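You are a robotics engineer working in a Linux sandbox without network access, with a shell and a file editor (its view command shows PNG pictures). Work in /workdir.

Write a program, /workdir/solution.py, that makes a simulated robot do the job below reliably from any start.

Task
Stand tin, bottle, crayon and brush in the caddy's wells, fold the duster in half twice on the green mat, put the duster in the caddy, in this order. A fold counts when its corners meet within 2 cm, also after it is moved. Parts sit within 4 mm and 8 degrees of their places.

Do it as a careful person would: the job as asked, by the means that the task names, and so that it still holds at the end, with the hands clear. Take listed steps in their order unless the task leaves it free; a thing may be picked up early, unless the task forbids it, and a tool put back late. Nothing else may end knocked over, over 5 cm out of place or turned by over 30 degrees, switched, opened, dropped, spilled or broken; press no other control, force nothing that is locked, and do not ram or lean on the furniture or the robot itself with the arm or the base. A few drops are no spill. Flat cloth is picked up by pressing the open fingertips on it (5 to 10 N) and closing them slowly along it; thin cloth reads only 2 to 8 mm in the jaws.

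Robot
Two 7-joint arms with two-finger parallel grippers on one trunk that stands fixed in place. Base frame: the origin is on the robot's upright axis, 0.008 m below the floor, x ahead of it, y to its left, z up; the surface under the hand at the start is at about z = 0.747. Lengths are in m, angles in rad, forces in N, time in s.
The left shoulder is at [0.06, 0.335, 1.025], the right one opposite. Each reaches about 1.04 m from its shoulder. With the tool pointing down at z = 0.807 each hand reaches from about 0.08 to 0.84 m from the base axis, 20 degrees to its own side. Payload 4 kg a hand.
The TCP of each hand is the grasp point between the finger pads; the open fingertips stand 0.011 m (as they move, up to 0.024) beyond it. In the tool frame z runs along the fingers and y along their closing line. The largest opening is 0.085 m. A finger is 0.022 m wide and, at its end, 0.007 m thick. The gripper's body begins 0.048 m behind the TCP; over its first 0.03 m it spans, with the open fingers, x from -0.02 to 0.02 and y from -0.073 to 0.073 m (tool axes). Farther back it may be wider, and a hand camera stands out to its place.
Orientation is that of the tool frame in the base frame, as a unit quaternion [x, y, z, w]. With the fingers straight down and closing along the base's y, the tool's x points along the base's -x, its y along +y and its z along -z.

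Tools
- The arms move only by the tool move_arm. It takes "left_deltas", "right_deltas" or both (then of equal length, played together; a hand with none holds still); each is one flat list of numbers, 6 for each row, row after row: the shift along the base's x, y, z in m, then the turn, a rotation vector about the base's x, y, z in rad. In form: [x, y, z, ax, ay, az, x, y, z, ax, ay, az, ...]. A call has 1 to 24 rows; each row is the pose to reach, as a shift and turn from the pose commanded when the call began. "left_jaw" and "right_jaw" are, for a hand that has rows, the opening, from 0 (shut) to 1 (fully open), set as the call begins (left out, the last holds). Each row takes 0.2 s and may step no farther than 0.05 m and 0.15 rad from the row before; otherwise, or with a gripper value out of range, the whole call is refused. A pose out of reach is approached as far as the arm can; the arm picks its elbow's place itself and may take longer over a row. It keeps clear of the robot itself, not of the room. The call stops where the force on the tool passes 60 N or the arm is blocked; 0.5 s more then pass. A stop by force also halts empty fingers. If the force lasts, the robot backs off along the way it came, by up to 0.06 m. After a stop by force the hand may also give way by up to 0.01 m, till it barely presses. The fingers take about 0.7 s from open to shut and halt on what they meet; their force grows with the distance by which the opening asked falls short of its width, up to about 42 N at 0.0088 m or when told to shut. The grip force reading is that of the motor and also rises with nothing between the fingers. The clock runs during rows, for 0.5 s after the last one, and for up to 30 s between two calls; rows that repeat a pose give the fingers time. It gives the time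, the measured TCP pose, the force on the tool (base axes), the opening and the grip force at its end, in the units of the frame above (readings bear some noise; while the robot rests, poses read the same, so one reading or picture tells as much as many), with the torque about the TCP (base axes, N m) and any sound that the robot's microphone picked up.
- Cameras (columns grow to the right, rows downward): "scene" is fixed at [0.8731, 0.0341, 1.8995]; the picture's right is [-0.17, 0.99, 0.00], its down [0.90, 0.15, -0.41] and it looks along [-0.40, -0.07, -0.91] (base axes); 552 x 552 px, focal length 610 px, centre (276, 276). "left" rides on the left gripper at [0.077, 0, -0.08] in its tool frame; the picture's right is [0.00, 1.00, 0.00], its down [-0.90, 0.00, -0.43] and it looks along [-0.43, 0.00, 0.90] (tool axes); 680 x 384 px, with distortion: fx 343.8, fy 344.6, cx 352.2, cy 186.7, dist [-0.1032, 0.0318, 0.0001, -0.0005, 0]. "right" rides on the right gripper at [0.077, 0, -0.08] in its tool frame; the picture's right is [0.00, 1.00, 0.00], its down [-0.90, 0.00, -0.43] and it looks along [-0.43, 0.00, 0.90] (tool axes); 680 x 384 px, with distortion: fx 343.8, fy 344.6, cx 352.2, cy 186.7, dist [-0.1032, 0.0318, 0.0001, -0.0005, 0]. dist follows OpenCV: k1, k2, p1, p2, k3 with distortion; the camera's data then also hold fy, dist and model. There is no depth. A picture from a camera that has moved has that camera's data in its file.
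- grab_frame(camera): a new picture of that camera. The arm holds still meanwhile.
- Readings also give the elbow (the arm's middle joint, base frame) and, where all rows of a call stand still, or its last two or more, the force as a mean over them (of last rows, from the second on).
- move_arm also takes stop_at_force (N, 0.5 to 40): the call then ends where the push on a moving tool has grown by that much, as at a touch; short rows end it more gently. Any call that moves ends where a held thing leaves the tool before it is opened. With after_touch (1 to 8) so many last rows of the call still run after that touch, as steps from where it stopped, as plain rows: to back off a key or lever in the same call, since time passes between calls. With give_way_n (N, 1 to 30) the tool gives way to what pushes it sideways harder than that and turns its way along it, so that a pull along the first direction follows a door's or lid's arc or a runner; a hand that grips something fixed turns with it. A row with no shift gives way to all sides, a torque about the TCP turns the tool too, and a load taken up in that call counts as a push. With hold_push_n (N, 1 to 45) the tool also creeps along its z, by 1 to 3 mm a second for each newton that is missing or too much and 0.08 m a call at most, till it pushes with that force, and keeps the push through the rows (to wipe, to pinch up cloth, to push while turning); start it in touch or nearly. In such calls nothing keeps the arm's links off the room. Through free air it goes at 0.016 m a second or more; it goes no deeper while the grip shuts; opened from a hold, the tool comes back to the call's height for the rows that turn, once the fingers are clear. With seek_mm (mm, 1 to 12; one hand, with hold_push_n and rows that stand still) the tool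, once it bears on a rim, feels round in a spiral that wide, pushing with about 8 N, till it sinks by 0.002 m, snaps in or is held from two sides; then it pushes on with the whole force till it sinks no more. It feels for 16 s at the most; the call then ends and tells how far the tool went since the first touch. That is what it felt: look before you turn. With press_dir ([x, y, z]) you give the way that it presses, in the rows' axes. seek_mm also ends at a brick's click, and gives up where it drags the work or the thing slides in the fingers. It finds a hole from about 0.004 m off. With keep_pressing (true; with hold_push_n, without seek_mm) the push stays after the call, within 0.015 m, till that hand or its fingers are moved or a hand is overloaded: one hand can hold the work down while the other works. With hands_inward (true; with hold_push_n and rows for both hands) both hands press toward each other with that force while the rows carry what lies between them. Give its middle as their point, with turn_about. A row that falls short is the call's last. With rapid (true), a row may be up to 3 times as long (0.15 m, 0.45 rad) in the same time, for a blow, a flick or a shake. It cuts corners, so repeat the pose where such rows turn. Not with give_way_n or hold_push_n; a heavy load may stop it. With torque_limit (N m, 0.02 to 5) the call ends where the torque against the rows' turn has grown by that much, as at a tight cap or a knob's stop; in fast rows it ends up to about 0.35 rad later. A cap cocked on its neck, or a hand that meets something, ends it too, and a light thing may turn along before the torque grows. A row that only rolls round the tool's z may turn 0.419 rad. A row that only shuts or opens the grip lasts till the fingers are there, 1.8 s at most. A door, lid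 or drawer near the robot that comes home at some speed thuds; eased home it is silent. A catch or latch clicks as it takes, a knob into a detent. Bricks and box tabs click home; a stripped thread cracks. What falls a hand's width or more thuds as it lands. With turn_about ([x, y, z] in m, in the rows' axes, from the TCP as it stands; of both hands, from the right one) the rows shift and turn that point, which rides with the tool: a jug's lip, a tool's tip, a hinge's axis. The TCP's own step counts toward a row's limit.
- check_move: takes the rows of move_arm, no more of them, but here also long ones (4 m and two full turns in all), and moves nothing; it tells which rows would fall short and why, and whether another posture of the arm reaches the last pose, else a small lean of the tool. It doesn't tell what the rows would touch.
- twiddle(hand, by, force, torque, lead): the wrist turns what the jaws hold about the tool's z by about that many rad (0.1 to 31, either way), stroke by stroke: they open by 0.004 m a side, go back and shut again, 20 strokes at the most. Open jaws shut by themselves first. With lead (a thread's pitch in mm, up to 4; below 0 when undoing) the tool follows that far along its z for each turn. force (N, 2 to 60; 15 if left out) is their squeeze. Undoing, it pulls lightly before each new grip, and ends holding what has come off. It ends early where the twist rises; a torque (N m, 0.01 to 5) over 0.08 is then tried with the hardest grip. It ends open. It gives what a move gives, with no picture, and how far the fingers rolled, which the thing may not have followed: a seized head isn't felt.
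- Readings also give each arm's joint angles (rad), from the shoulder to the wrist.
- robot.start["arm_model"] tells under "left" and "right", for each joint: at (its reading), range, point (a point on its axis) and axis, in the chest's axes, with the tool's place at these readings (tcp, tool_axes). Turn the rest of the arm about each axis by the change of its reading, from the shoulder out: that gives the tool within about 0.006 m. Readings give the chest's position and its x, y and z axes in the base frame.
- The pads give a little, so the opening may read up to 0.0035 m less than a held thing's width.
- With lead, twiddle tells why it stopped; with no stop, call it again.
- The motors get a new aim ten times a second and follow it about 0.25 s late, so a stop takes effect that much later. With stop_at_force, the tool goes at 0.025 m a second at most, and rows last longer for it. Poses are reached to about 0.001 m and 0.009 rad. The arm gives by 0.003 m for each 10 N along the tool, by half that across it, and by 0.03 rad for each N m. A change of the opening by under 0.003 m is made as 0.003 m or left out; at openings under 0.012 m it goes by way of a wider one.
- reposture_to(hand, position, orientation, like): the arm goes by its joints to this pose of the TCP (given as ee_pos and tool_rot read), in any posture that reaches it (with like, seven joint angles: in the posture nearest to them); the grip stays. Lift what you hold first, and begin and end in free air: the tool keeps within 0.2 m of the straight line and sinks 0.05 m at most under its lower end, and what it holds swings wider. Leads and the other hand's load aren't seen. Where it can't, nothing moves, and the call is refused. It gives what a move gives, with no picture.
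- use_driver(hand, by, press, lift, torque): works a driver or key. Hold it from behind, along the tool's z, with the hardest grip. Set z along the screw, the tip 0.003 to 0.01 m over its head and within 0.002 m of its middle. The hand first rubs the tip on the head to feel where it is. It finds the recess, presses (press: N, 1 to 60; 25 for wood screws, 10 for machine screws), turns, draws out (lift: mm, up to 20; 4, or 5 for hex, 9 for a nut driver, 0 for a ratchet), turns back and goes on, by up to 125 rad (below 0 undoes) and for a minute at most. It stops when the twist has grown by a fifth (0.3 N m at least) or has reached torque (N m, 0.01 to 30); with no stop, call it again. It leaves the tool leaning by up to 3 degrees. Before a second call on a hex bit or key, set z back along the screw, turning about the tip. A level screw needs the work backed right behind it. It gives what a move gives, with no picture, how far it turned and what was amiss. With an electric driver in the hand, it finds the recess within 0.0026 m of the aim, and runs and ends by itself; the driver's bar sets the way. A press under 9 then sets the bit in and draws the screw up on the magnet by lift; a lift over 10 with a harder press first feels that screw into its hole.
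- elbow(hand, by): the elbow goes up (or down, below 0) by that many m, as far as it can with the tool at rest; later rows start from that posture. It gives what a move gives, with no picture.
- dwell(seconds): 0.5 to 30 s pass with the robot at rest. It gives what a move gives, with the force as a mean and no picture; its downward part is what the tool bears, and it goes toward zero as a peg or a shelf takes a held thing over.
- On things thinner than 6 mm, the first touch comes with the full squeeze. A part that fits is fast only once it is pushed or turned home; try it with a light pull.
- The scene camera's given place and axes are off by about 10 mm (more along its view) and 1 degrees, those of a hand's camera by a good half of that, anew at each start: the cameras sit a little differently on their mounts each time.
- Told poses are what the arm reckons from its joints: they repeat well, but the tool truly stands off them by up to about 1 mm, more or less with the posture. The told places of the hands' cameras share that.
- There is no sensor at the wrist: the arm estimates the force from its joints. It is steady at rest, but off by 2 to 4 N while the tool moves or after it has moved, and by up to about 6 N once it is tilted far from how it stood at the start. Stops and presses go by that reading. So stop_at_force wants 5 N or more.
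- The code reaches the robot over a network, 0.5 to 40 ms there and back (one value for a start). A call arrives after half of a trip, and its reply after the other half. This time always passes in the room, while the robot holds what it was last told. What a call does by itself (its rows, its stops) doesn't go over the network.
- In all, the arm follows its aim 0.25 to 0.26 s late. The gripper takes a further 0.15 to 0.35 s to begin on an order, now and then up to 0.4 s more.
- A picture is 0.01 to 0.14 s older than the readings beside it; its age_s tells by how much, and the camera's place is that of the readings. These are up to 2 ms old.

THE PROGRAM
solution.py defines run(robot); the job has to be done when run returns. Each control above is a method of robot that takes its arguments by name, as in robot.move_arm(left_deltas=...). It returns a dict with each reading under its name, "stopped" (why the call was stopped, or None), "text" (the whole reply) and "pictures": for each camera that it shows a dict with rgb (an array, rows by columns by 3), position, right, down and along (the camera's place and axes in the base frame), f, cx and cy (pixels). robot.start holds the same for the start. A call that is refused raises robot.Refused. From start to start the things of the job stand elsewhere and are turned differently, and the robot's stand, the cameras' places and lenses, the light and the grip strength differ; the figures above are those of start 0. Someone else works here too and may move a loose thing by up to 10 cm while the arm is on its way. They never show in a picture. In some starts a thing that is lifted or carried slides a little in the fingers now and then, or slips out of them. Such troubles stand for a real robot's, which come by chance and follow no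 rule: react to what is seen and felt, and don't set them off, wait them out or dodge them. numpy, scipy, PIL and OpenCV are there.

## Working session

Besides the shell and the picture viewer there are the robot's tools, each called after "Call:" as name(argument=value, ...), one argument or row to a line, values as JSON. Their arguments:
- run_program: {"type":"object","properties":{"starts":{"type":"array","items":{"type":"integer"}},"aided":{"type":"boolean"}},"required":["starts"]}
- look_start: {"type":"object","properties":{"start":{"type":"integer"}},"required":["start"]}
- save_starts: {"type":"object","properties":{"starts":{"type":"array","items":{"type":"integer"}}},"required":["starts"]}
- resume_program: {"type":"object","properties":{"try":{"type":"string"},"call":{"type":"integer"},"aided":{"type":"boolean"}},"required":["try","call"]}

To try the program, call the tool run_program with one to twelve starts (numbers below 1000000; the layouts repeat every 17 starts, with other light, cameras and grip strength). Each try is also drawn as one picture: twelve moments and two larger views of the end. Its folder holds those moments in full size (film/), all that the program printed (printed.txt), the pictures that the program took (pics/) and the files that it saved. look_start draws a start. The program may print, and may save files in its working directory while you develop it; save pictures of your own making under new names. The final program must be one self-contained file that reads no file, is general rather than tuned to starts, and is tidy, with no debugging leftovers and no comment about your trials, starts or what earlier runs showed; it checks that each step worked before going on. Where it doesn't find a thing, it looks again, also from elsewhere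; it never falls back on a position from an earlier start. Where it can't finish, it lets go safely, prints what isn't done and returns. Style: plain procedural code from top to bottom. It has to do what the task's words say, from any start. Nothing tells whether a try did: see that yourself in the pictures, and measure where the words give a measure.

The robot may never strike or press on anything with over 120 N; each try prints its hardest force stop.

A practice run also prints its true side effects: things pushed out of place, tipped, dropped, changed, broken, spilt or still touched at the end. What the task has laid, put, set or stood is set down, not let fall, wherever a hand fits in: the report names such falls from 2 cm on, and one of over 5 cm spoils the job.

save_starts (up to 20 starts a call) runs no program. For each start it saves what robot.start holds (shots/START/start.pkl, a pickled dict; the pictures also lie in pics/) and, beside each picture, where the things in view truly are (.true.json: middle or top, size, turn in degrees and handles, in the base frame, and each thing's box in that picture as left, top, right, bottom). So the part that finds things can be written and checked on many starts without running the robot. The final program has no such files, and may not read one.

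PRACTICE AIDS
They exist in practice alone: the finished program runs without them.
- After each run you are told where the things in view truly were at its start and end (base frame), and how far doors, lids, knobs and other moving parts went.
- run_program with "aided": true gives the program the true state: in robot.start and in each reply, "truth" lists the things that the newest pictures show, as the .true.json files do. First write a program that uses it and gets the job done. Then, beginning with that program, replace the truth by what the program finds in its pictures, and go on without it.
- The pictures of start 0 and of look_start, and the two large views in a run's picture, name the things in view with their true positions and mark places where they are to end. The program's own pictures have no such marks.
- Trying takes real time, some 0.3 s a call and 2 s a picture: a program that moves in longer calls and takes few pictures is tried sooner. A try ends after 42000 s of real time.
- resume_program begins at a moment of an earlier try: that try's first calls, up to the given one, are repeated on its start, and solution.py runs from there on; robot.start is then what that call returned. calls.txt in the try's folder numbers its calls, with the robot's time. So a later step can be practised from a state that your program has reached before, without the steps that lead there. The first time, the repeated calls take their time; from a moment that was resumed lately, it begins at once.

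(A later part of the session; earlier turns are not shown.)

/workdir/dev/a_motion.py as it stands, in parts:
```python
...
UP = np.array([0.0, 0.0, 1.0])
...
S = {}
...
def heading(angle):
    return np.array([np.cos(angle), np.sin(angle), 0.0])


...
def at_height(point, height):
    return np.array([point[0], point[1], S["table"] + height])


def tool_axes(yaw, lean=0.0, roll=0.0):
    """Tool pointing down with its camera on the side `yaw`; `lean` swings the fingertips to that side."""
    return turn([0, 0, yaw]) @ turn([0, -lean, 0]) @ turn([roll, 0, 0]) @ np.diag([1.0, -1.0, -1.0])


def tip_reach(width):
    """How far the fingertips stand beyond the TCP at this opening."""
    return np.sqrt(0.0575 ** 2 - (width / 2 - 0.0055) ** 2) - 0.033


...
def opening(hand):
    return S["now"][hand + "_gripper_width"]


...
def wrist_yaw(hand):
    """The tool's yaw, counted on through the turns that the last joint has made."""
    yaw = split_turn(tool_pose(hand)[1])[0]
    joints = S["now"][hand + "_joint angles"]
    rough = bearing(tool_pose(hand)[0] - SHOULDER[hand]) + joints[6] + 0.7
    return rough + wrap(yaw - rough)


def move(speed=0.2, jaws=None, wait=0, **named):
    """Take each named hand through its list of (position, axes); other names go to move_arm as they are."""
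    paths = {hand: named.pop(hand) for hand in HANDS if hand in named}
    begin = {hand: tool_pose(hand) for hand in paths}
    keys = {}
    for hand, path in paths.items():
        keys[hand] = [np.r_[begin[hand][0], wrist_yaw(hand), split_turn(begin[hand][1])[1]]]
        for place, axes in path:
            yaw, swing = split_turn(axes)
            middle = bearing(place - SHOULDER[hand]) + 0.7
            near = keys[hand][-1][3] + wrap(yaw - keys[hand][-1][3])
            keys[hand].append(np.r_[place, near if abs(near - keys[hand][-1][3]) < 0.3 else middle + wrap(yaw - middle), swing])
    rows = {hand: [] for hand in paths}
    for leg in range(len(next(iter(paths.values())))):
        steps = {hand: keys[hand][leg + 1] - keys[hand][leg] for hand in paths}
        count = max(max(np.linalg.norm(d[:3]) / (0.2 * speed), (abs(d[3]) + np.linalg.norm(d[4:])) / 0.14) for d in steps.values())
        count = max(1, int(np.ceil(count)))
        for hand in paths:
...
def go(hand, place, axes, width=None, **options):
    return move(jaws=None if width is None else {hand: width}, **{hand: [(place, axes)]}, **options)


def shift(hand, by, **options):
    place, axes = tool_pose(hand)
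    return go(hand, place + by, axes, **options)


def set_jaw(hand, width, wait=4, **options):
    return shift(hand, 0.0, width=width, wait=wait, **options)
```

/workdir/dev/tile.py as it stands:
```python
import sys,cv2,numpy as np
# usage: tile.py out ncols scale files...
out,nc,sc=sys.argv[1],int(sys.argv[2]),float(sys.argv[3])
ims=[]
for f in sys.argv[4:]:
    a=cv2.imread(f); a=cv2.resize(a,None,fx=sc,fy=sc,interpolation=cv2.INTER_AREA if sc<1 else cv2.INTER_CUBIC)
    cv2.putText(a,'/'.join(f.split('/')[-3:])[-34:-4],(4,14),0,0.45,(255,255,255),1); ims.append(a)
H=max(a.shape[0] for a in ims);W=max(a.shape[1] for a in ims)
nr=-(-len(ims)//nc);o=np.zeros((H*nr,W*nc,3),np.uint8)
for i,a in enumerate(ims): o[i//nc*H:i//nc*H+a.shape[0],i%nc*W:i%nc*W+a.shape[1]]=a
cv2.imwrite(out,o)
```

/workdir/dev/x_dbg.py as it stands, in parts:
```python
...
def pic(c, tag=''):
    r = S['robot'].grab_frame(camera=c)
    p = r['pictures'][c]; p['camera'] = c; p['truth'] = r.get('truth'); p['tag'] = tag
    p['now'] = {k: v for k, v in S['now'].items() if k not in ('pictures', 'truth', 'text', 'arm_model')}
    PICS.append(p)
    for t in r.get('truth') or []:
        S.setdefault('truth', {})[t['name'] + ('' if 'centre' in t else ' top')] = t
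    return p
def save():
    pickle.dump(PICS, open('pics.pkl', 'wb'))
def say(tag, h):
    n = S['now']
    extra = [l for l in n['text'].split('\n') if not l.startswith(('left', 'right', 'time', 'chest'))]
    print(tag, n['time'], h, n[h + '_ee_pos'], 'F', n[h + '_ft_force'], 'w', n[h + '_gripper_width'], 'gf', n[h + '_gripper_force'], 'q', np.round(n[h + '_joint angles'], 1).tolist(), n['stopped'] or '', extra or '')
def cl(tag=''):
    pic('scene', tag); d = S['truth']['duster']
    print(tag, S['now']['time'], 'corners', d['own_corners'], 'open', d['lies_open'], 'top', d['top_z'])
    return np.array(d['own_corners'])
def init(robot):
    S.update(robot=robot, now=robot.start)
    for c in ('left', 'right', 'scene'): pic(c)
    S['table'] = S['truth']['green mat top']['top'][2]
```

View /workdir/dev/t.png

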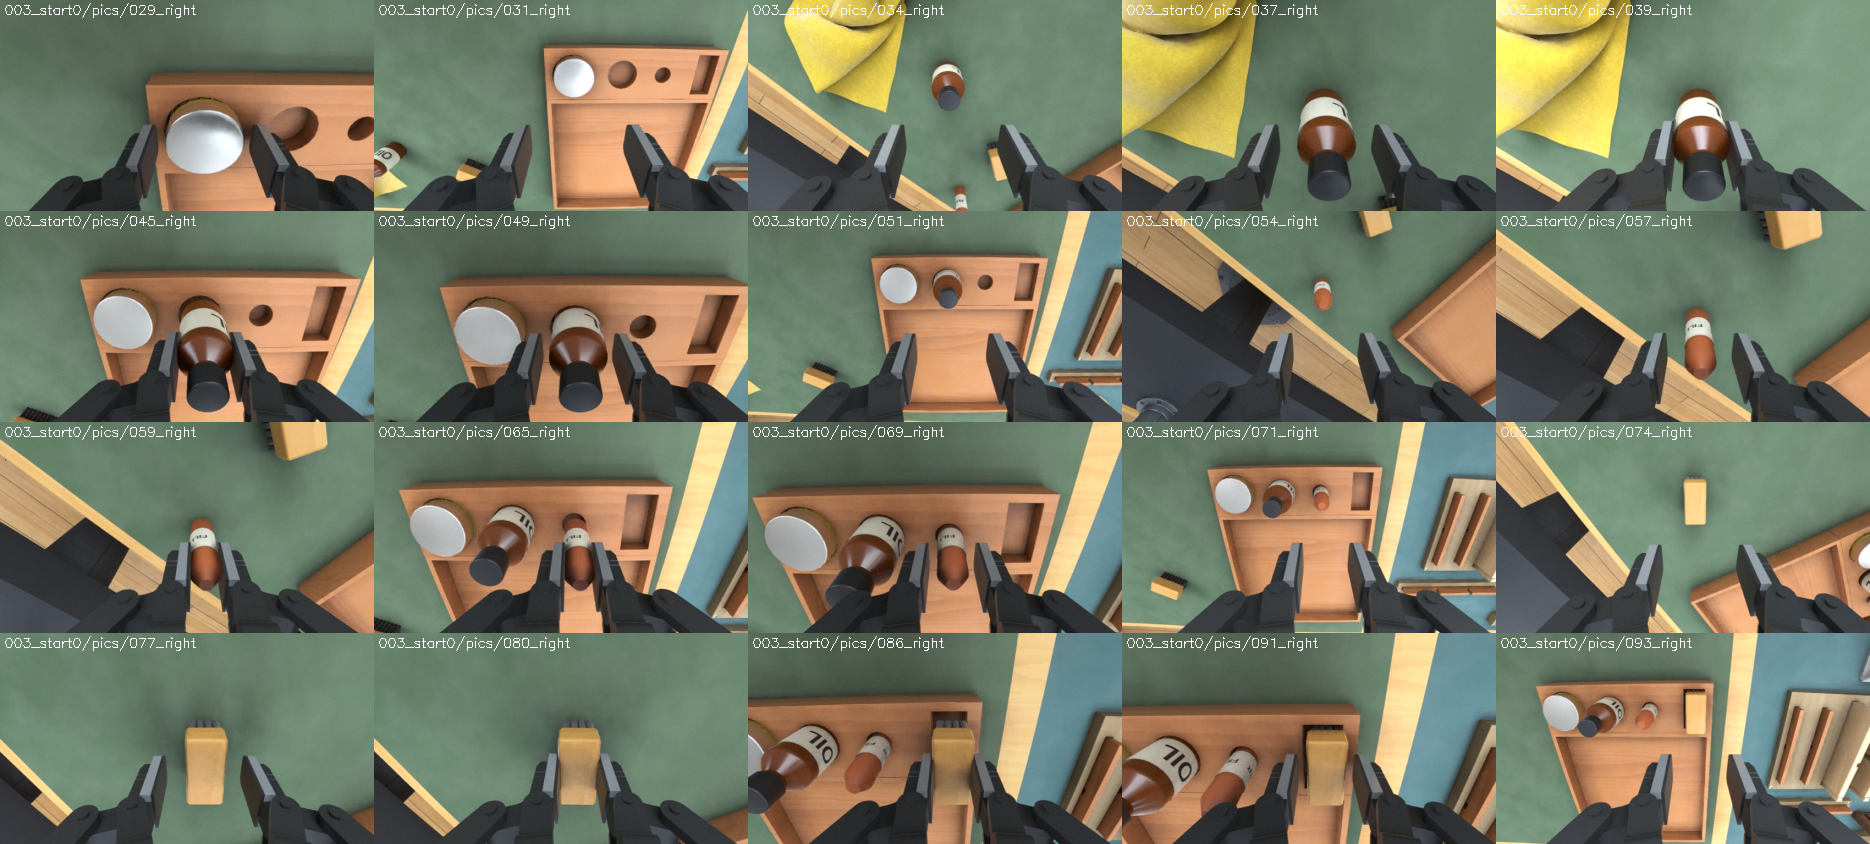

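```bash
cd /workdir; python3 - <<'E'
s=open('dev/a_motion.py').read()
s=s.replace('UP = np','SENSE = {"left": -1.0, "right": 1.0}\nUP = np')
s=s.replace('+ joints[6] + 0.7','+ SENSE[hand] * (joints[6] + 0.25)').replace('SHOULDER[hand]) + 0.7','SHOULDER[hand]) + SENSE[hand] * 0.25')
open('dev/a_motion.py','w').write(s)
s=open('dev/x_dbg.py').read()
s=s.replace("n['stopped'] or '', extra or '')","[e[:90] for e in extra] or '')")
s+='''
def pinch(h, p, yaw, w=0.03, push=7, z=0.0):
    go(h, at_height(p, 0.12), tool_axes(yaw), width=w); pic(h)
    go(h, at_height(p, tip_reach(w) + 0.005), tool_axes(yaw), speed=0.12)
    shift(h, 0, wait=4, hold_push_n=push); say('press', h); pic(h)
    set_jaw(h, 0, wait=5, hold_push_n=push); say('shut', h); pic(h)
'''
open('dev/x_dbg.py','w').write(s)
E
cat > dev/e2.py <<'E'


def run(robot):
    init(robot); t0 = time.time()
    go('left', at_height([0.45, 0.45], 0.25), tool_axes(-1.0)); say('l', 'left')
    C = cl()
    h = 'right'
    d = heading(0.45)
    pinch(h, C[2] + 0.022 * d, 0.45)
    shift(h, 0.05 * UP, speed=0.08); say('lift', h); pic(h); cl('lift')
    go(h, at_height([0.5, 0.1], 0.25), tool_axes(0.45), speed=0.15); cl()
    go(h, at_height([0.55, 0.0], 0.5), tool_axes(0.45, 0.5), speed=0.15); say('up', h); cl(); pic(h)
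    go('left', at_height([0.55, 0.35], 0.25), tool_axes(-1.57, 1.5)); say('l', 'left'); pic('left'); cl()
    print(time.time() - t0)
    save()
E
cat dev/a_motion.py dev/x_dbg.py dev/e2.py > solution.py
cat > dev/last.sh <<'E'
#!/bin/bash
# tile the pictures of the last run: last.sh ncols scale [skip]
R=$(ls -d runs/* | tail -1); python3 dev/tile.py dev/t.png $1 $2 $(ls $R/pics/*.png | grep -E "${4:-.}" | tail -n ${3:-100})
E
chmod +x dev/last.sh
```

```text
(no output)
```

Call:
resume_program(
  try="003_start0",
  call=81,
  aided=true,
)

```text
start 0: the program ran to its end; ended at 118 s after 24 calls; force stops 0; side effects: none; picture: runs/004_start0/film.png
truly, at the start (base frame, m): caddy middle [0.52, -0.303, 0.76], turned -90.0 degrees; wax tin middle [0.63, -0.096, 0.762], turned 56.0 degrees; oil bottle middle [0.489, 0.094, 0.787], turned 161.0 degrees; filler crayon middle [0.357, -0.073, 0.78], turned -85.0 degrees; buffing brush middle [0.454, -0.053, 0.764], turned -118.0 degrees; duster middle [0.513, 0.213, 0.764], its own corners [[0.633, 0.247, 0.749], [0.535, 0.224, 0.748], [0.391, 0.116, 0.748], [0.512, 0.274, 0.748]], 25% lying open; green mat top [0.649, -0.023, 0.747], turned 89.0 degrees; caddy top [0.487, -0.303, 0.752], turned 90.0 degrees; short divider middle [0.572, -0.536, 0.763], turned -91.0 degrees
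truly, at the end (base frame, m): caddy middle [0.519, -0.305, 0.76], turned -90.0 degrees; wax tin middle [0.633, -0.227, 0.774], turned 33.0 degrees; oil bottle middle [0.634, -0.289, 0.799], turned 115.0 degrees; filler crayon middle [0.632, -0.34, 0.792], turned -127.0 degrees; buffing brush middle [0.631, -0.398, 0.776], turned 180.0 degrees; duster middle [0.512, 0.212, 0.764], its own corners [[0.633, 0.247, 0.75], [0.535, 0.224, 0.748], [0.396, 0.109, 0.748], [0.503, 0.278, 0.748]], 25% lying open; green mat top [0.649, -0.023, 0.747], turned 89.0 degrees; caddy top [0.486, -0.305, 0.752], turned 90.0 degrees; scrap tray middle [0.447, 0.472, 0.758], turned -91.0 degrees; shelf unit middle [0.615, 0.603, 0.795], turned -91.0 degrees; cherry insert middle [0.527, 0.613, 0.785], turned -91.0 degrees; cherry insert middle [0.477, 0.614, 0.785], turned -91.0 degrees; cherry insert middle [0.427, 0.615, 0.785], turned -91.0 degrees; cherry insert middle [0.377, 0.617, 0.785], turned -91.0 degrees; split insert middle [0.745, 0.608, 0.75], turned -91.0 degrees
l 99.6 left [0.4499, 0.4496, 0.9972] F [1.9, -0.8, 0.1] w 0.0853 gf 0.2 q [-1.1, 0.6, -1.3, 1.7, 0.6, 1.4, 0.7] 
 99.6 corners [[0.633, 0.247, 0.749], [0.535, 0.224, 0.748], [0.391, 0.116, 0.748], [0.512, 0.274, 0.748]] open 0.25 top 0.802
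press 105.8 right [0.4113, 0.1263, 0.7717] F [-1.4, -1.9, 5.9] w 0.03 gf 0.5 q [0.7, 0.9, -0.3, 1.3, 0.3, 0.9, -0.7] 
shut 108.4 right [0.4116, 0.1258, 0.7721] F [-0.2, -1.2, 7.8] w 0.0 gf 32.3 q [0.7, 0.9, -0.3, 1.3, 0.3, 0.9, -0.7] 
lift 109.9 right [0.4107, 0.1254, 0.8187] F [-0.3, 0.0, 0.7] w 0.0 gf 32.0 q [0.7, 0.9, -0.3, 1.3, 0.3, 1.0, -0.7] 
lift 109.9 corners [[0.633, 0.247, 0.75], [0.535, 0.224, 0.748], [0.396, 0.109, 0.748], [0.503, 0.278, 0.748]] open 0.25 top 0.802
 111.9 corners [[0.633, 0.247, 0.75], [0.535, 0.224, 0.748], [0.396, 0.109, 0.748], [0.503, 0.278, 0.748]] open 0.25 top 0.802
up 114.5 right [0.5507, 0.0012, 1.2466] F [-2.0, 0.6, 0.9] w 0.0 gf 32.7 q [0.5, 0.4, -0.3, 0.9, 0.3, 1.4, -0.3] 
 114.5 corners [[0.633, 0.247, 0.75], [0.535, 0.224, 0.748], [0.396, 0.109, 0.748], [0.503, 0.278, 0.748]] open 0.25 top 0.802
l 118.1 left [0.5497, 0.3505, 0.9971] F [7.1, 10.1, 0.3] w 0.0853 gf 0.0 q [-1.1, 1.6, -1.6, 1.3, 0.2, 1.4, 1.5] 
 118.1 corners [[0.633, 0.247, 0.75], [0.535, 0.224, 0.748], [0.396, 0.109, 0.748], [0.503, 0.278, 0.748]] open 0.25 top 0.802
23.573729276657104
```

```bash
cd /workdir; dev/last.sh 4 0.65 11
```

```text
(no output)
```

View /workdir/dev/t.png

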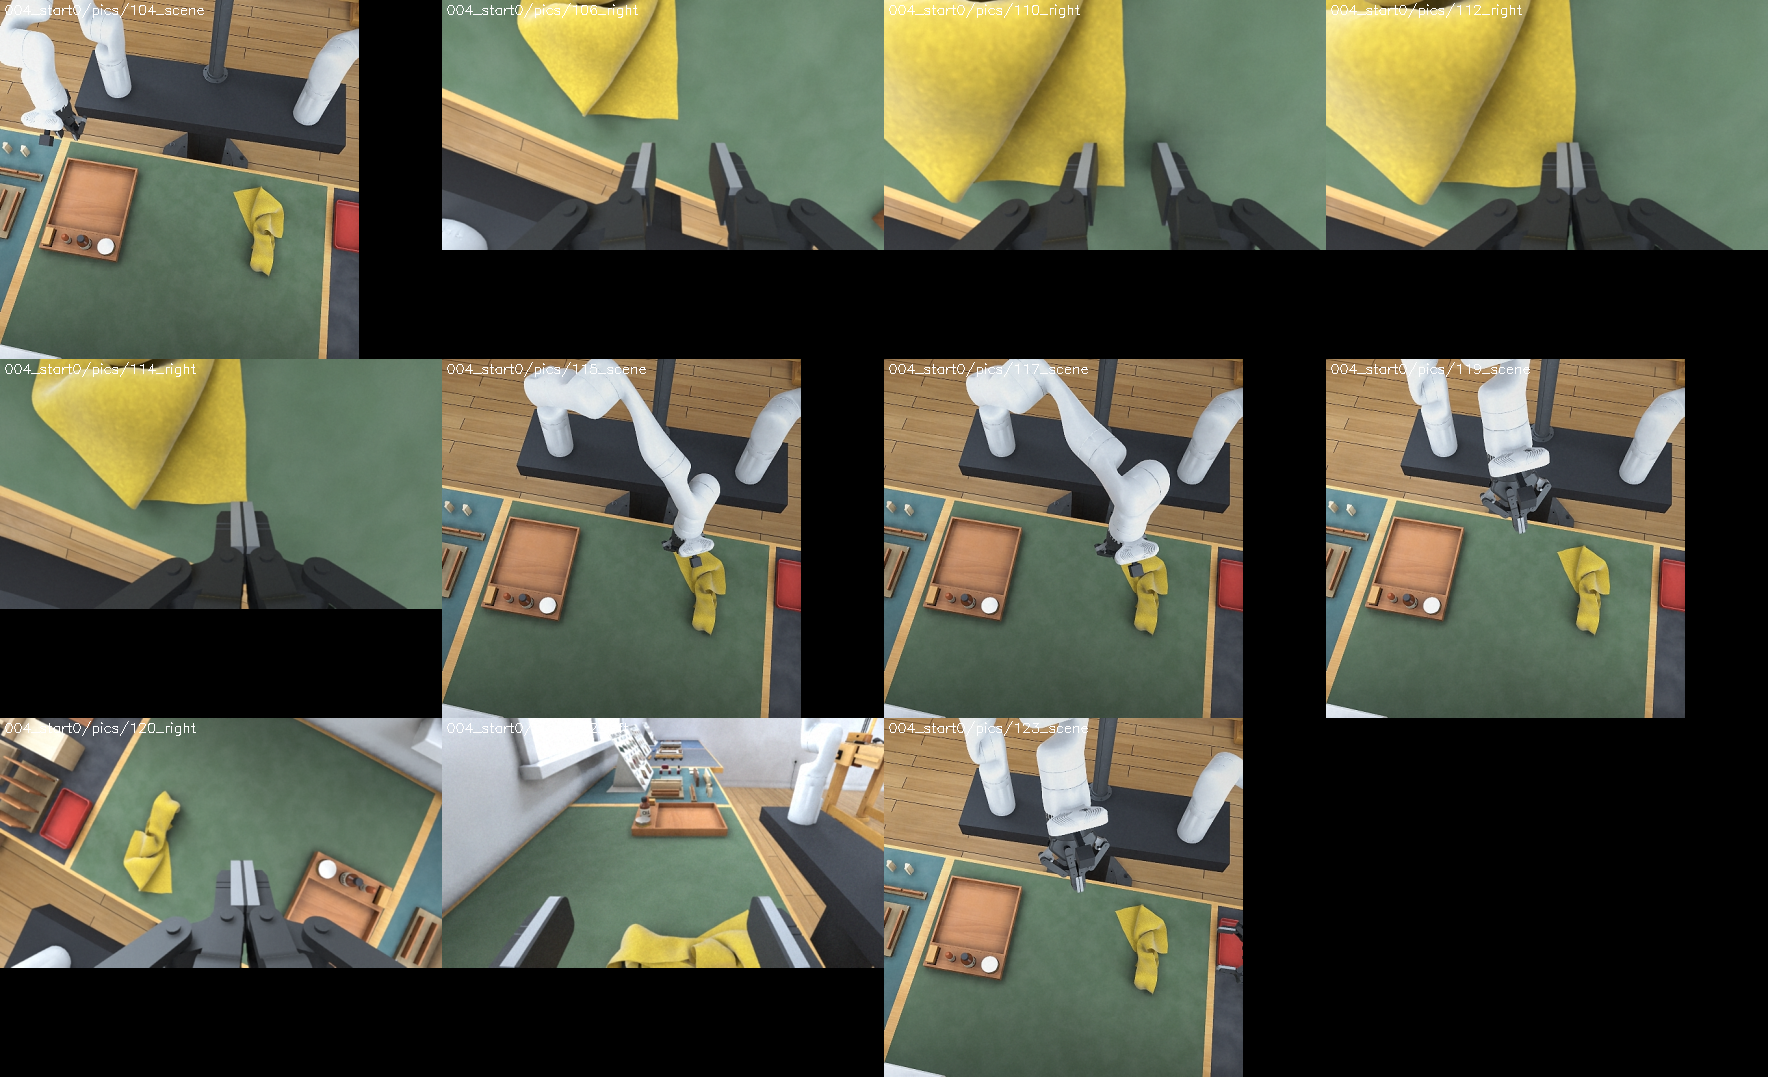

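```bash
cd /workdir; sed -i 's/d = heading(0.45)/d = heading(1.24)/; s/pinch(h, C\[2\] + 0.022 \* d, 0.45)/pinch(h, C[2] + 0.028 * d, 1.24 - 1.57)/' dev/e2.py; cat dev/a_motion.py dev/x_dbg.py dev/e2.py > solution.py
```

```text
(no output)
```

Call:
resume_program(
  try="003_start0",
  call=81,
  aided=true,
)

```text
start 0: the program ran to its end; ended at 124 s after 24 calls; force stops 0; side effects: none; picture: runs/005_start0/film.png
truly, at the start (base frame, m): caddy middle [0.52, -0.303, 0.76], turned -90.0 degrees; wax tin middle [0.63, -0.096, 0.762], turned 56.0 degrees; oil bottle middle [0.489, 0.094, 0.787], turned 161.0 degrees; filler crayon middle [0.357, -0.073, 0.78], turned -85.0 degrees; buffing brush middle [0.454, -0.053, 0.764], turned -118.0 degrees; duster middle [0.513, 0.213, 0.764], its own corners [[0.633, 0.247, 0.749], [0.535, 0.224, 0.748], [0.391, 0.116, 0.748], [0.512, 0.274, 0.748]], 25% lying open; green mat top [0.649, -0.023, 0.747], turned 89.0 degrees; caddy top [0.487, -0.303, 0.752], turned 90.0 degrees; short divider middle [0.572, -0.536, 0.763], turned -91.0 degrees
truly, at the end (base frame, m): caddy middle [0.519, -0.305, 0.76], turned -90.0 degrees; wax tin middle [0.633, -0.227, 0.774], turned 33.0 degrees; oil bottle middle [0.634, -0.289, 0.799], turned 115.0 degrees; filler crayon middle [0.632, -0.34, 0.792], turned -127.0 degrees; buffing brush middle [0.631, -0.398, 0.776], turned 180.0 degrees; duster middle [0.508, 0.211, 0.763], its own corners [[0.632, 0.248, 0.75], [0.533, 0.224, 0.748], [0.393, 0.117, 0.748], [0.497, 0.277, 0.748]], 25% lying open; green mat top [0.649, -0.023, 0.747], turned 89.0 degrees; caddy top [0.486, -0.305, 0.752], turned 90.0 degrees; scrap tray middle [0.447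, 0.472, 0.758], turned -91.0 degrees; shelf unit middle [0.615, 0.603, 0.795], turned -91.0 degrees; cherry insert middle [0.527, 0.613, 0.785], turned -91.0 degrees; cherry insert middle [0.477, 0.614, 0.785], turned -91.0 degrees; cherry insert middle [0.427, 0.615, 0.785], turned -91.0 degrees; cherry insert middle [0.377, 0.617, 0.785], turned -91.0 degrees; split insert middle [0.745, 0.608, 0.75], turned -91.0 degrees
l 99.6 left [0.4505, 0.45, 0.9976] F [1.3, 0.0, -0.4] w 0.0853 gf 0.0 q [-1.1, 0.6, -1.3, 1.7, 0.6, 1.3, 0.7] 
 99.6 corners [[0.633, 0.247, 0.749], [0.535, 0.224, 0.748], [0.391, 0.116, 0.748], [0.512, 0.274, 0.748]] open 0.25 top 0.802
press 106.0 right [0.4006, 0.1424, 0.7719] F [-1.0, -0.7, 6.9] w 0.0304 gf 0.7 q [0.8, 0.9, -0.2, 1.3, 0.2, 0.9, -1.4] 
shut 112.6 right [0.4009, 0.1427, 0.7723] F [-1.7, 0.7, 7.2] w 0.0017 gf 0.8 q [0.8, 0.9, -0.2, 1.3, 0.2, 0.9, -1.4] 
lift 114.7 right [0.4, 0.1416, 0.8195] F [-1.1, -0.9, -0.5] w 0.0 gf 33.6 q [0.8, 0.9, -0.2, 1.3, 0.2, 1.0, -1.4] 
lift 114.7 corners [[0.632, 0.248, 0.75], [0.533, 0.224, 0.748], [0.393, 0.117, 0.748], [0.497, 0.277, 0.748]] open 0.25 top 0.8
 117.4 corners [[0.632, 0.248, 0.75], [0.533, 0.224, 0.748], [0.393, 0.117, 0.748], [0.497, 0.277, 0.748]] open 0.25 top 0.8
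up 120.0 right [0.5505, -0.0004, 1.2447] F [0.5, 0.4, 0.2] w 0.0 gf 33.8 q [0.4, 0.4, -0.4, 0.9, 0.3, 1.4, -0.3] 
 120.0 corners [[0.632, 0.248, 0.75], [0.533, 0.224, 0.748], [0.393, 0.117, 0.748], [0.497, 0.277, 0.748]] open 0.25 top 0.8
l 123.6 left [0.5491, 0.3498, 0.9965] F [4.3, 8.1, -1.7] w 0.0853 gf 0.0 q [-1.1, 1.6, -1.6, 1.3, 0.2, 1.4, 1.5] 
 123.6 corners [[0.632, 0.248, 0.75], [0.533, 0.224, 0.748], [0.393, 0.117, 0.748], [0.497, 0.277, 0.748]] open 0.25 top 0.8
33.49249792098999
```

```bash
cd /workdir; dev/last.sh 4 0.65 10
```

```text
(no output)
```

View /workdir/dev/t.png

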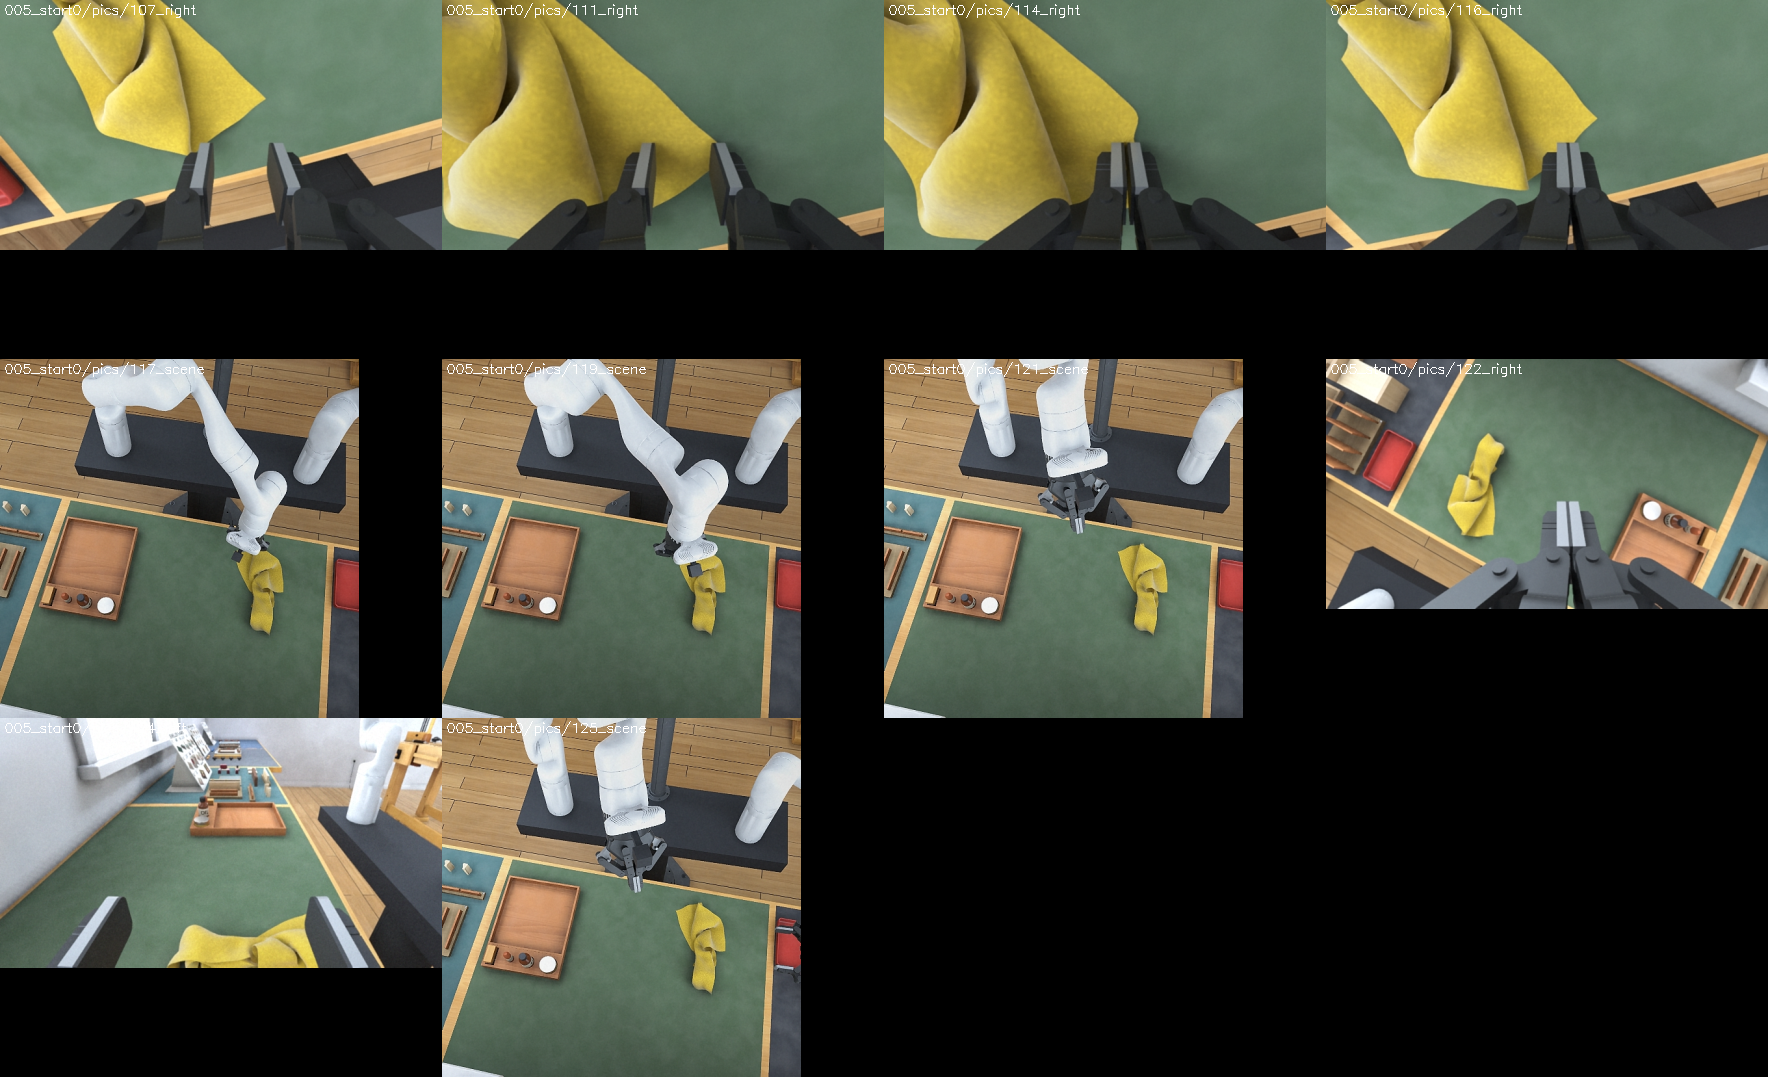

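```bash
cd /workdir; cat > dev/e2.py <<'E'


def run(robot):
    init(robot); t0 = time.time()
    go('left', at_height([0.45, 0.45], 0.25), tool_axes(-1.0))
    C = cl()
    h = 'right'
    for w, inset, yaw in [(0.03, 0.035, 1.24 - 1.57), (0.045, 0.04, 1.24 - 1.57), (0.04, 0.035, 1.24), (0.06, 0.045, 1.24 - 1.57)]:
        p = C[2] + inset * heading(1.24)
        print('---', w, inset, yaw)
        go(h, at_height(p, 0.10), tool_axes(yaw), width=w)
        go(h, at_height(p, tip_reach(w) + 0.005), tool_axes(yaw), speed=0.12)
        shift(h, 0, wait=4, hold_push_n=7); say('press', h); pic(h)
        set_jaw(h, 0, wait=10, hold_push_n=7); say('shut', h)
        set_jaw(h, 0, wait=4); say('shut', h); pic(h)
        shift(h, 0.04 * UP, speed=0.05); say('lift', h); pic(h); print(S['truth']['duster']['own_corners'])
        shift(h, -0.037 * UP, speed=0.05)
        set_jaw(h, w)
        shift(h, 0.08 * UP); pic(h); C = np.array(S['truth']['duster']['own_corners'])
    print(time.time() - t0)
    save()
E
cat dev/a_motion.py dev/x_dbg.py dev/e2.py > solution.py
```

```text
(no output)
```

Call:
resume_program(
  try="003_start0",
  call=81,
  aided=true,
)

```text
start 0: the program ran to its end; ended at 181 s after 58 calls; force stops 0; side effects: none; picture: runs/006_start0/film.png
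truly, at the start (base frame, m): caddy middle [0.52, -0.303, 0.76], turned -90.0 degrees; wax tin middle [0.63, -0.096, 0.762], turned 56.0 degrees; oil bottle middle [0.489, 0.094, 0.787], turned 161.0 degrees; filler crayon middle [0.357, -0.073, 0.78], turned -85.0 degrees; buffing brush middle [0.454, -0.053, 0.764], turned -118.0 degrees; duster middle [0.513, 0.213, 0.764], its own corners [[0.633, 0.247, 0.749], [0.535, 0.224, 0.748], [0.391, 0.116, 0.748], [0.512, 0.274, 0.748]], 25% lying open; green mat top [0.649, -0.023, 0.747], turned 89.0 degrees; caddy top [0.487, -0.303, 0.752], turned 90.0 degrees; short divider middle [0.572, -0.536, 0.763], turned -91.0 degrees
truly, at the end (base frame, m): caddy middle [0.519, -0.305, 0.76], turned -90.0 degrees; wax tin middle [0.633, -0.227, 0.774], turned 33.0 degrees; oil bottle middle [0.634, -0.289, 0.799], turned 115.0 degrees; filler crayon middle [0.632, -0.34, 0.792], turned -127.0 degrees; buffing brush middle [0.631, -0.398, 0.776], turned 180.0 degrees; duster middle [0.493, 0.203, 0.761], its own corners [[0.62, 0.242, 0.751], [0.526, 0.222, 0.748], [0.376, 0.115, 0.752], [0.456, 0.277, 0.748]], 26% lying open; green mat top [0.649, -0.023, 0.747], turned 89.0 degrees; caddy top [0.486, -0.305, 0.752], turned 90.0 degrees; scrap tray middle [0.447, 0.472, 0.758], turned -91.0 degrees
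[0.535, 0.224, 0.748], [0.391, 0.116, 0.748], [0.512, 0.274, 0.748]] open 0.25 top 0.802
--- 0.03 0.035 -0.33000000000000007
press 106.0 right [0.4035, 0.1491, 0.7718] F [-1.2, -1.4, 8.0] w 0.0304 gf 1.1 q [0.9, 0.9, -0.2, 1.3, 0.2, 0.9, -1.4] 
shut 113.5 right [0.4037, 0.1485, 0.7725] F [-1.7, -1.3, 7.1] w 0.0021 gf 0.6 q [0.9, 0.9, -0.2, 1.3, 0.2, 0.9, -1.4] 
shut 115.1 right [0.4037, 0.1485, 0.7725] F [-1.7, -1.2, 7.1] w 0.0021 gf 1.3 q [0.9, 0.9, -0.2, 1.3, 0.2, 0.9, -1.4] 
lift 117.4 right [0.4021, 0.148, 0.8099] F [-0.2, 0.0, -0.3] w 0.0 gf 34.1 q [0.9, 0.9, -0.2, 1.3, 0.2, 1.0, -1.4] 
[[0.633, 0.247, 0.75], [0.535, 0.224, 0.748], [0.394, 0.122, 0.748], [0.501, 0.278, 0.748]]
--- 0.045 0.04 -0.33000000000000007
press 126.5 right [0.4056, 0.1504, 0.7703] F [-1.5, -1.2, 6.6] w 0.0451 gf 0.2 q [0.9, 1.0, -0.1, 1.3, 0.2, 0.9, -1.4] 
shut 134.1 right [0.4061, 0.1513, 0.7724] F [-0.6, 0.4, 7.9] w 0.0 gf 0.9 q [0.9, 1.0, -0.1, 1.3, 0.1, 0.9, -1.4] 
shut 135.6 right [0.4061, 0.1513, 0.7724] F [-0.6, 0.5, 7.9] w 0.0 gf 0.5 q [0.9, 1.0, -0.1, 1.3, 0.1, 0.9, -1.4] 
lift 137.2 right [0.405, 0.1496, 0.8082] F [-1.3, -1.3, 1.2] w 0.0 gf 0.1 q [0.9, 0.9, -0.1, 1.2, 0.1, 1.0, -1.4] 
[[0.631, 0.248, 0.752], [0.53, 0.223, 0.748], [0.395, 0.094, 0.748], [0.475, 0.27, 0.748]]
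--- 0.04 0.035 1.24
press 149.1 right [0.4055, 0.1426, 0.7709] F [-1.5, -0.8, 5.0] w 0.0403 gf 0.6 q [0.7, 1.0, -0.5, 1.3, 0.5, 1.0, -0.0] 
shut 153.7 right [0.4063, 0.1435, 0.7723] F [-1.1, -1.0, 7.8] w 0.0021 gf 41.0 q [0.7, 1.0, -0.5, 1.3, 0.5, 1.0, -0.0] 
shut 155.2 right [0.4063, 0.1435, 0.7723] F [-1.1, -0.9, 8.0] w 0.0021 gf 41.5 q [0.7, 1.0, -0.5, 1.3, 0.5, 1.0, -0.0] 
lift 156.8 right [0.4055, 0.142, 0.8084] F [-1.8, -1.2, -1.5] w 0.0021 gf 41.5 q [0.7, 0.9, -0.5, 1.3, 0.5, 1.0, 0.0] 
[[0.63, 0.246, 0.752], [0.528, 0.221, 0.748], [0.384, 0.115, 0.795], [0.481, 0.28, 0.748]]
--- 0.06 0.045 -0.33000000000000007
press 167.8 right [0.4014, 0.1523, 0.7674] F [-1.9, -2.0, 6.8] w 0.0605 gf 1.4 q [0.9, 1.0, -0.1, 1.3, 0.1, 0.9, -1.4] 
shut 172.6 right [0.4022, 0.1529, 0.7729] F [-1.0, -0.2, 7.0] w 0.0021 gf 41.4 q [0.9, 0.9, -0.1, 1.3, 0.1, 0.9, -1.4] 
shut 174.1 right [0.4022, 0.1529, 0.7729] F [-1.1, -0.3, 7.0] w 0.0021 gf 42.1 q [0.9, 0.9, -0.1, 1.3, 0.1, 0.9, -1.4] 
lift 175.7 right [0.4009, 0.1517, 0.8086] F [-0.7, 0.1, -0.1] w 0.0021 gf 42.1 q [0.9, 0.9, -0.1, 1.3, 0.1, 1.0, -1.4] 
[[0.618, 0.242, 0.751], [0.525, 0.222, 0.749], [0.383, 0.14, 0.783], [0.458, 0.264, 0.748]]
160.70815658569336
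```

```bash
cd /workdir; dev/last.sh 4 0.6 16
```

```text
(no output)
```

View /workdir/dev/t.png

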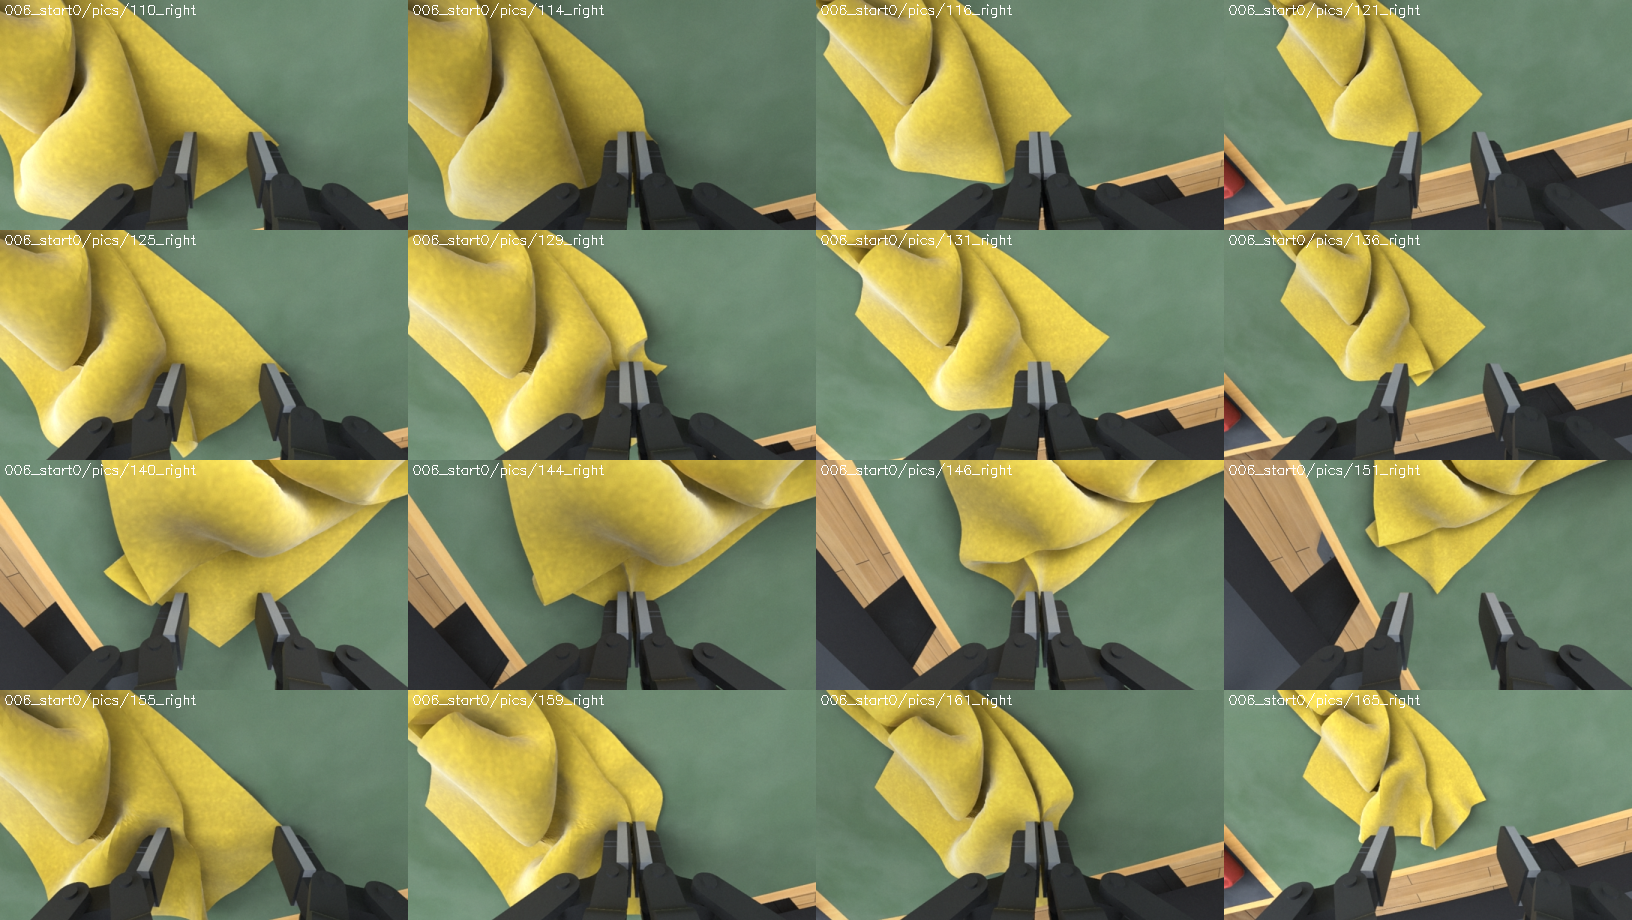

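```bash
cd /workdir; python3 - <<'E'
s=open('dev/x_dbg.py').read()
s=s[:s.index('def pinch')]+'''def xpinch(h, p, yaw, w=0.042, push=7):
    go(h, at_height(p, 0.10), tool_axes(yaw), width=w)
    go(h, at_height(p, tip_reach(w) + 0.004), tool_axes(yaw), speed=0.12)
    shift(h, 0, wait=3, hold_push_n=push)
    set_jaw(h, 0, wait=6, hold_push_n=push); say('shut', h)
    shift(h, 0.03 * UP, speed=0.06); say('lift', h)
    return opening(h) > 0.001
'''
open('dev/x_dbg.py','w').write(s)
E
cat > dev/e2.py <<'E'


def run(robot):
    init(robot); t0 = time.time()
    go('left', at_height([0.45, 0.45], 0.25), tool_axes(-1.0))
    C = cl()
    h = 'right'
    if not xpinch(h, C[2] + 0.03 * heading(1.24), 1.24): return
    go(h, at_height([0.5, 0.1], 0.25), tool_axes(0.45), speed=0.15)
    go(h, at_height([0.55, 0.0], 0.47), tool_axes(0.45, 0.3), speed=0.15); say('up', h); cl(); pic(h)
    go('left', at_height([0.55, 0.38], 0.3), tool_axes(-1.57, 1.6)); pic('left'); cl()
    for y in (1.5, -0.6):
        go(h, at_height([0.55, 0.0], 0.47), tool_axes(y)); say('t', h); pic('left'); pic(h); cl()
    go('left', at_height([0.55, 0.45], 0.35), tool_axes(-1.57, 1.0))
    go(h, at_height([0.68, 0.0], 0.40), tool_axes(0.0, 0.2)); cl()
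    go(h, at_height([0.55, 0.08], 0.2), tool_axes(0.0)); cl()
    go(h, at_height([0.36, 0.18], 0.05), tool_axes(0.0)); cl(); pic('left')
    print(time.time() - t0)
    save()
E
cat dev/a_motion.py dev/x_dbg.py dev/e2.py > solution.py
```

```text
(no output)
```

Call:
resume_program(
  try="003_start0",
  call=81,
  aided=true,
)

```text
start 0: the program ran to its end; ended at 133 s after 34 calls; force stops 0; side effects: care cloth is still touched; picture: runs/007_start0/film.png
truly, at the start (base frame, m): caddy middle [0.52, -0.303, 0.76], turned -90.0 degrees; wax tin middle [0.63, -0.096, 0.762], turned 56.0 degrees; oil bottle middle [0.489, 0.094, 0.787], turned 161.0 degrees; filler crayon middle [0.357, -0.073, 0.78], turned -85.0 degrees; buffing brush middle [0.454, -0.053, 0.764], turned -118.0 degrees; duster middle [0.513, 0.213, 0.764], its own corners [[0.633, 0.247, 0.749], [0.535, 0.224, 0.748], [0.391, 0.116, 0.748], [0.512, 0.274, 0.748]], 25% lying open; green mat top [0.649, -0.023, 0.747], turned 89.0 degrees; caddy top [0.487, -0.303, 0.752], turned 90.0 degrees; short divider middle [0.572, -0.536, 0.763], turned -91.0 degrees
truly, at the end (base frame, m): caddy middle [0.519, -0.305, 0.76], turned -90.0 degrees; wax tin middle [0.633, -0.227, 0.774], turned 33.0 degrees; oil bottle middle [0.634, -0.289, 0.799], turned 115.0 degrees; filler crayon middle [0.632, -0.34, 0.792], turned -127.0 degrees; buffing brush middle [0.631, -0.398, 0.776], turned 180.0 degrees; duster middle [0.512, 0.11, 0.762], its own corners [[0.505, 0.062, 0.748], [0.564, 0.021, 0.749], [0.333, 0.181, 0.793], [0.557, 0.025, 0.756]], 27% lying open; green mat top [0.649, -0.023, 0.747], turned 89.0 degrees; caddy top [0.486, -0.305, 0.752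], turned 90.0 degrees; scrap tray middle [0.447, 0.472, 0.758], turned -91.0 degrees
 99.6 corners [[0.633, 0.247, 0.749], [0.535, 0.224, 0.748], [0.391, 0.116, 0.748], [0.512, 0.274, 0.748]] open 0.25 top 0.802
shut 112.2 right [0.4021, 0.1457, 0.7723] F [-0.3, -1.1, 6.9] w 0.0023 gf 4.3 q [0.7, 1.0, -0.4, 1.3, 0.4, 0.9, -0.0] 
lift 114.0 right [0.4, 0.1445, 0.798] F [-1.1, 0.2, -0.3] w 0.0023 gf 3.4 q [0.7, 0.9, -0.4, 1.3, 0.4, 1.0, -0.0] 
up 118.7 right [0.55, 0.0003, 1.2181] F [-0.2, -0.1, 0.9] w 0.0023 gf 4.0 q [0.5, 0.5, -0.3, 0.6, 0.2, 1.7, -0.2] 
 118.7 corners [[0.545, 0.071, 0.818], [0.57, -0.039, 0.956], [0.527, -0.01, 1.207], [0.556, 0.001, 0.945]] open 0.11 top 1.215
 122.5 corners [[0.537, 0.064, 0.818], [0.58, -0.037, 0.954], [0.527, -0.01, 1.206], [0.559, -0.01, 0.944]] open 0.11 top 1.215
t 124.7 right [0.5487, -0.0007, 1.2152] F [-0.8, -0.6, 0.1] w 0.0023 gf 4.3 q [0.6, 0.8, 0.0, 0.2, 0.0, 2.1, 0.4] 
 124.7 corners [[0.503, 0.052, 0.81], [0.581, -0.026, 0.944], [0.533, -0.023, 1.208], [0.554, -0.01, 0.937]] open 0.11 top 1.209
t 125.8 right [0.5478, -0.001, 1.2135] F [-0.1, -0.7, 1.1] w 0.0023 gf 4.0 q [0.6, 0.8, 0.0, 0.2, 0.0, 2.1, 0.2] 
 125.8 corners [[0.51, 0.051, 0.808], [0.578, -0.033, 0.943], [0.53, -0.021, 1.206], [0.552, -0.011, 0.935]] open 0.11 top 1.208
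 128.2 corners [[0.539, 0.053, 0.798], [0.605, -0.036, 0.935], [0.543, -0.02, 1.198], [0.578, -0.016, 0.926]] open 0.11 top 1.199
 131.1 corners [[0.511, 0.063, 0.755], [0.625, 0.022, 0.748], [0.523, 0.08, 0.945], [0.608, 0.015, 0.759]] open 0.13 top 0.945
 133.1 corners [[0.505, 0.062, 0.748], [0.564, 0.021, 0.749], [0.333, 0.181, 0.793], [0.557, 0.025, 0.756]] open 0.27 top 0.793
94.42483019828796
```

```bash
cd /workdir; R=$(ls -d runs/* | tail -1); python3 dev/tile.py dev/t.png 3 0.75 $(ls $R/pics/*.png | grep -v scene | tail -7) $(ls $R/pics/*scene.png | tail -2)
```

```text
(no output)
```

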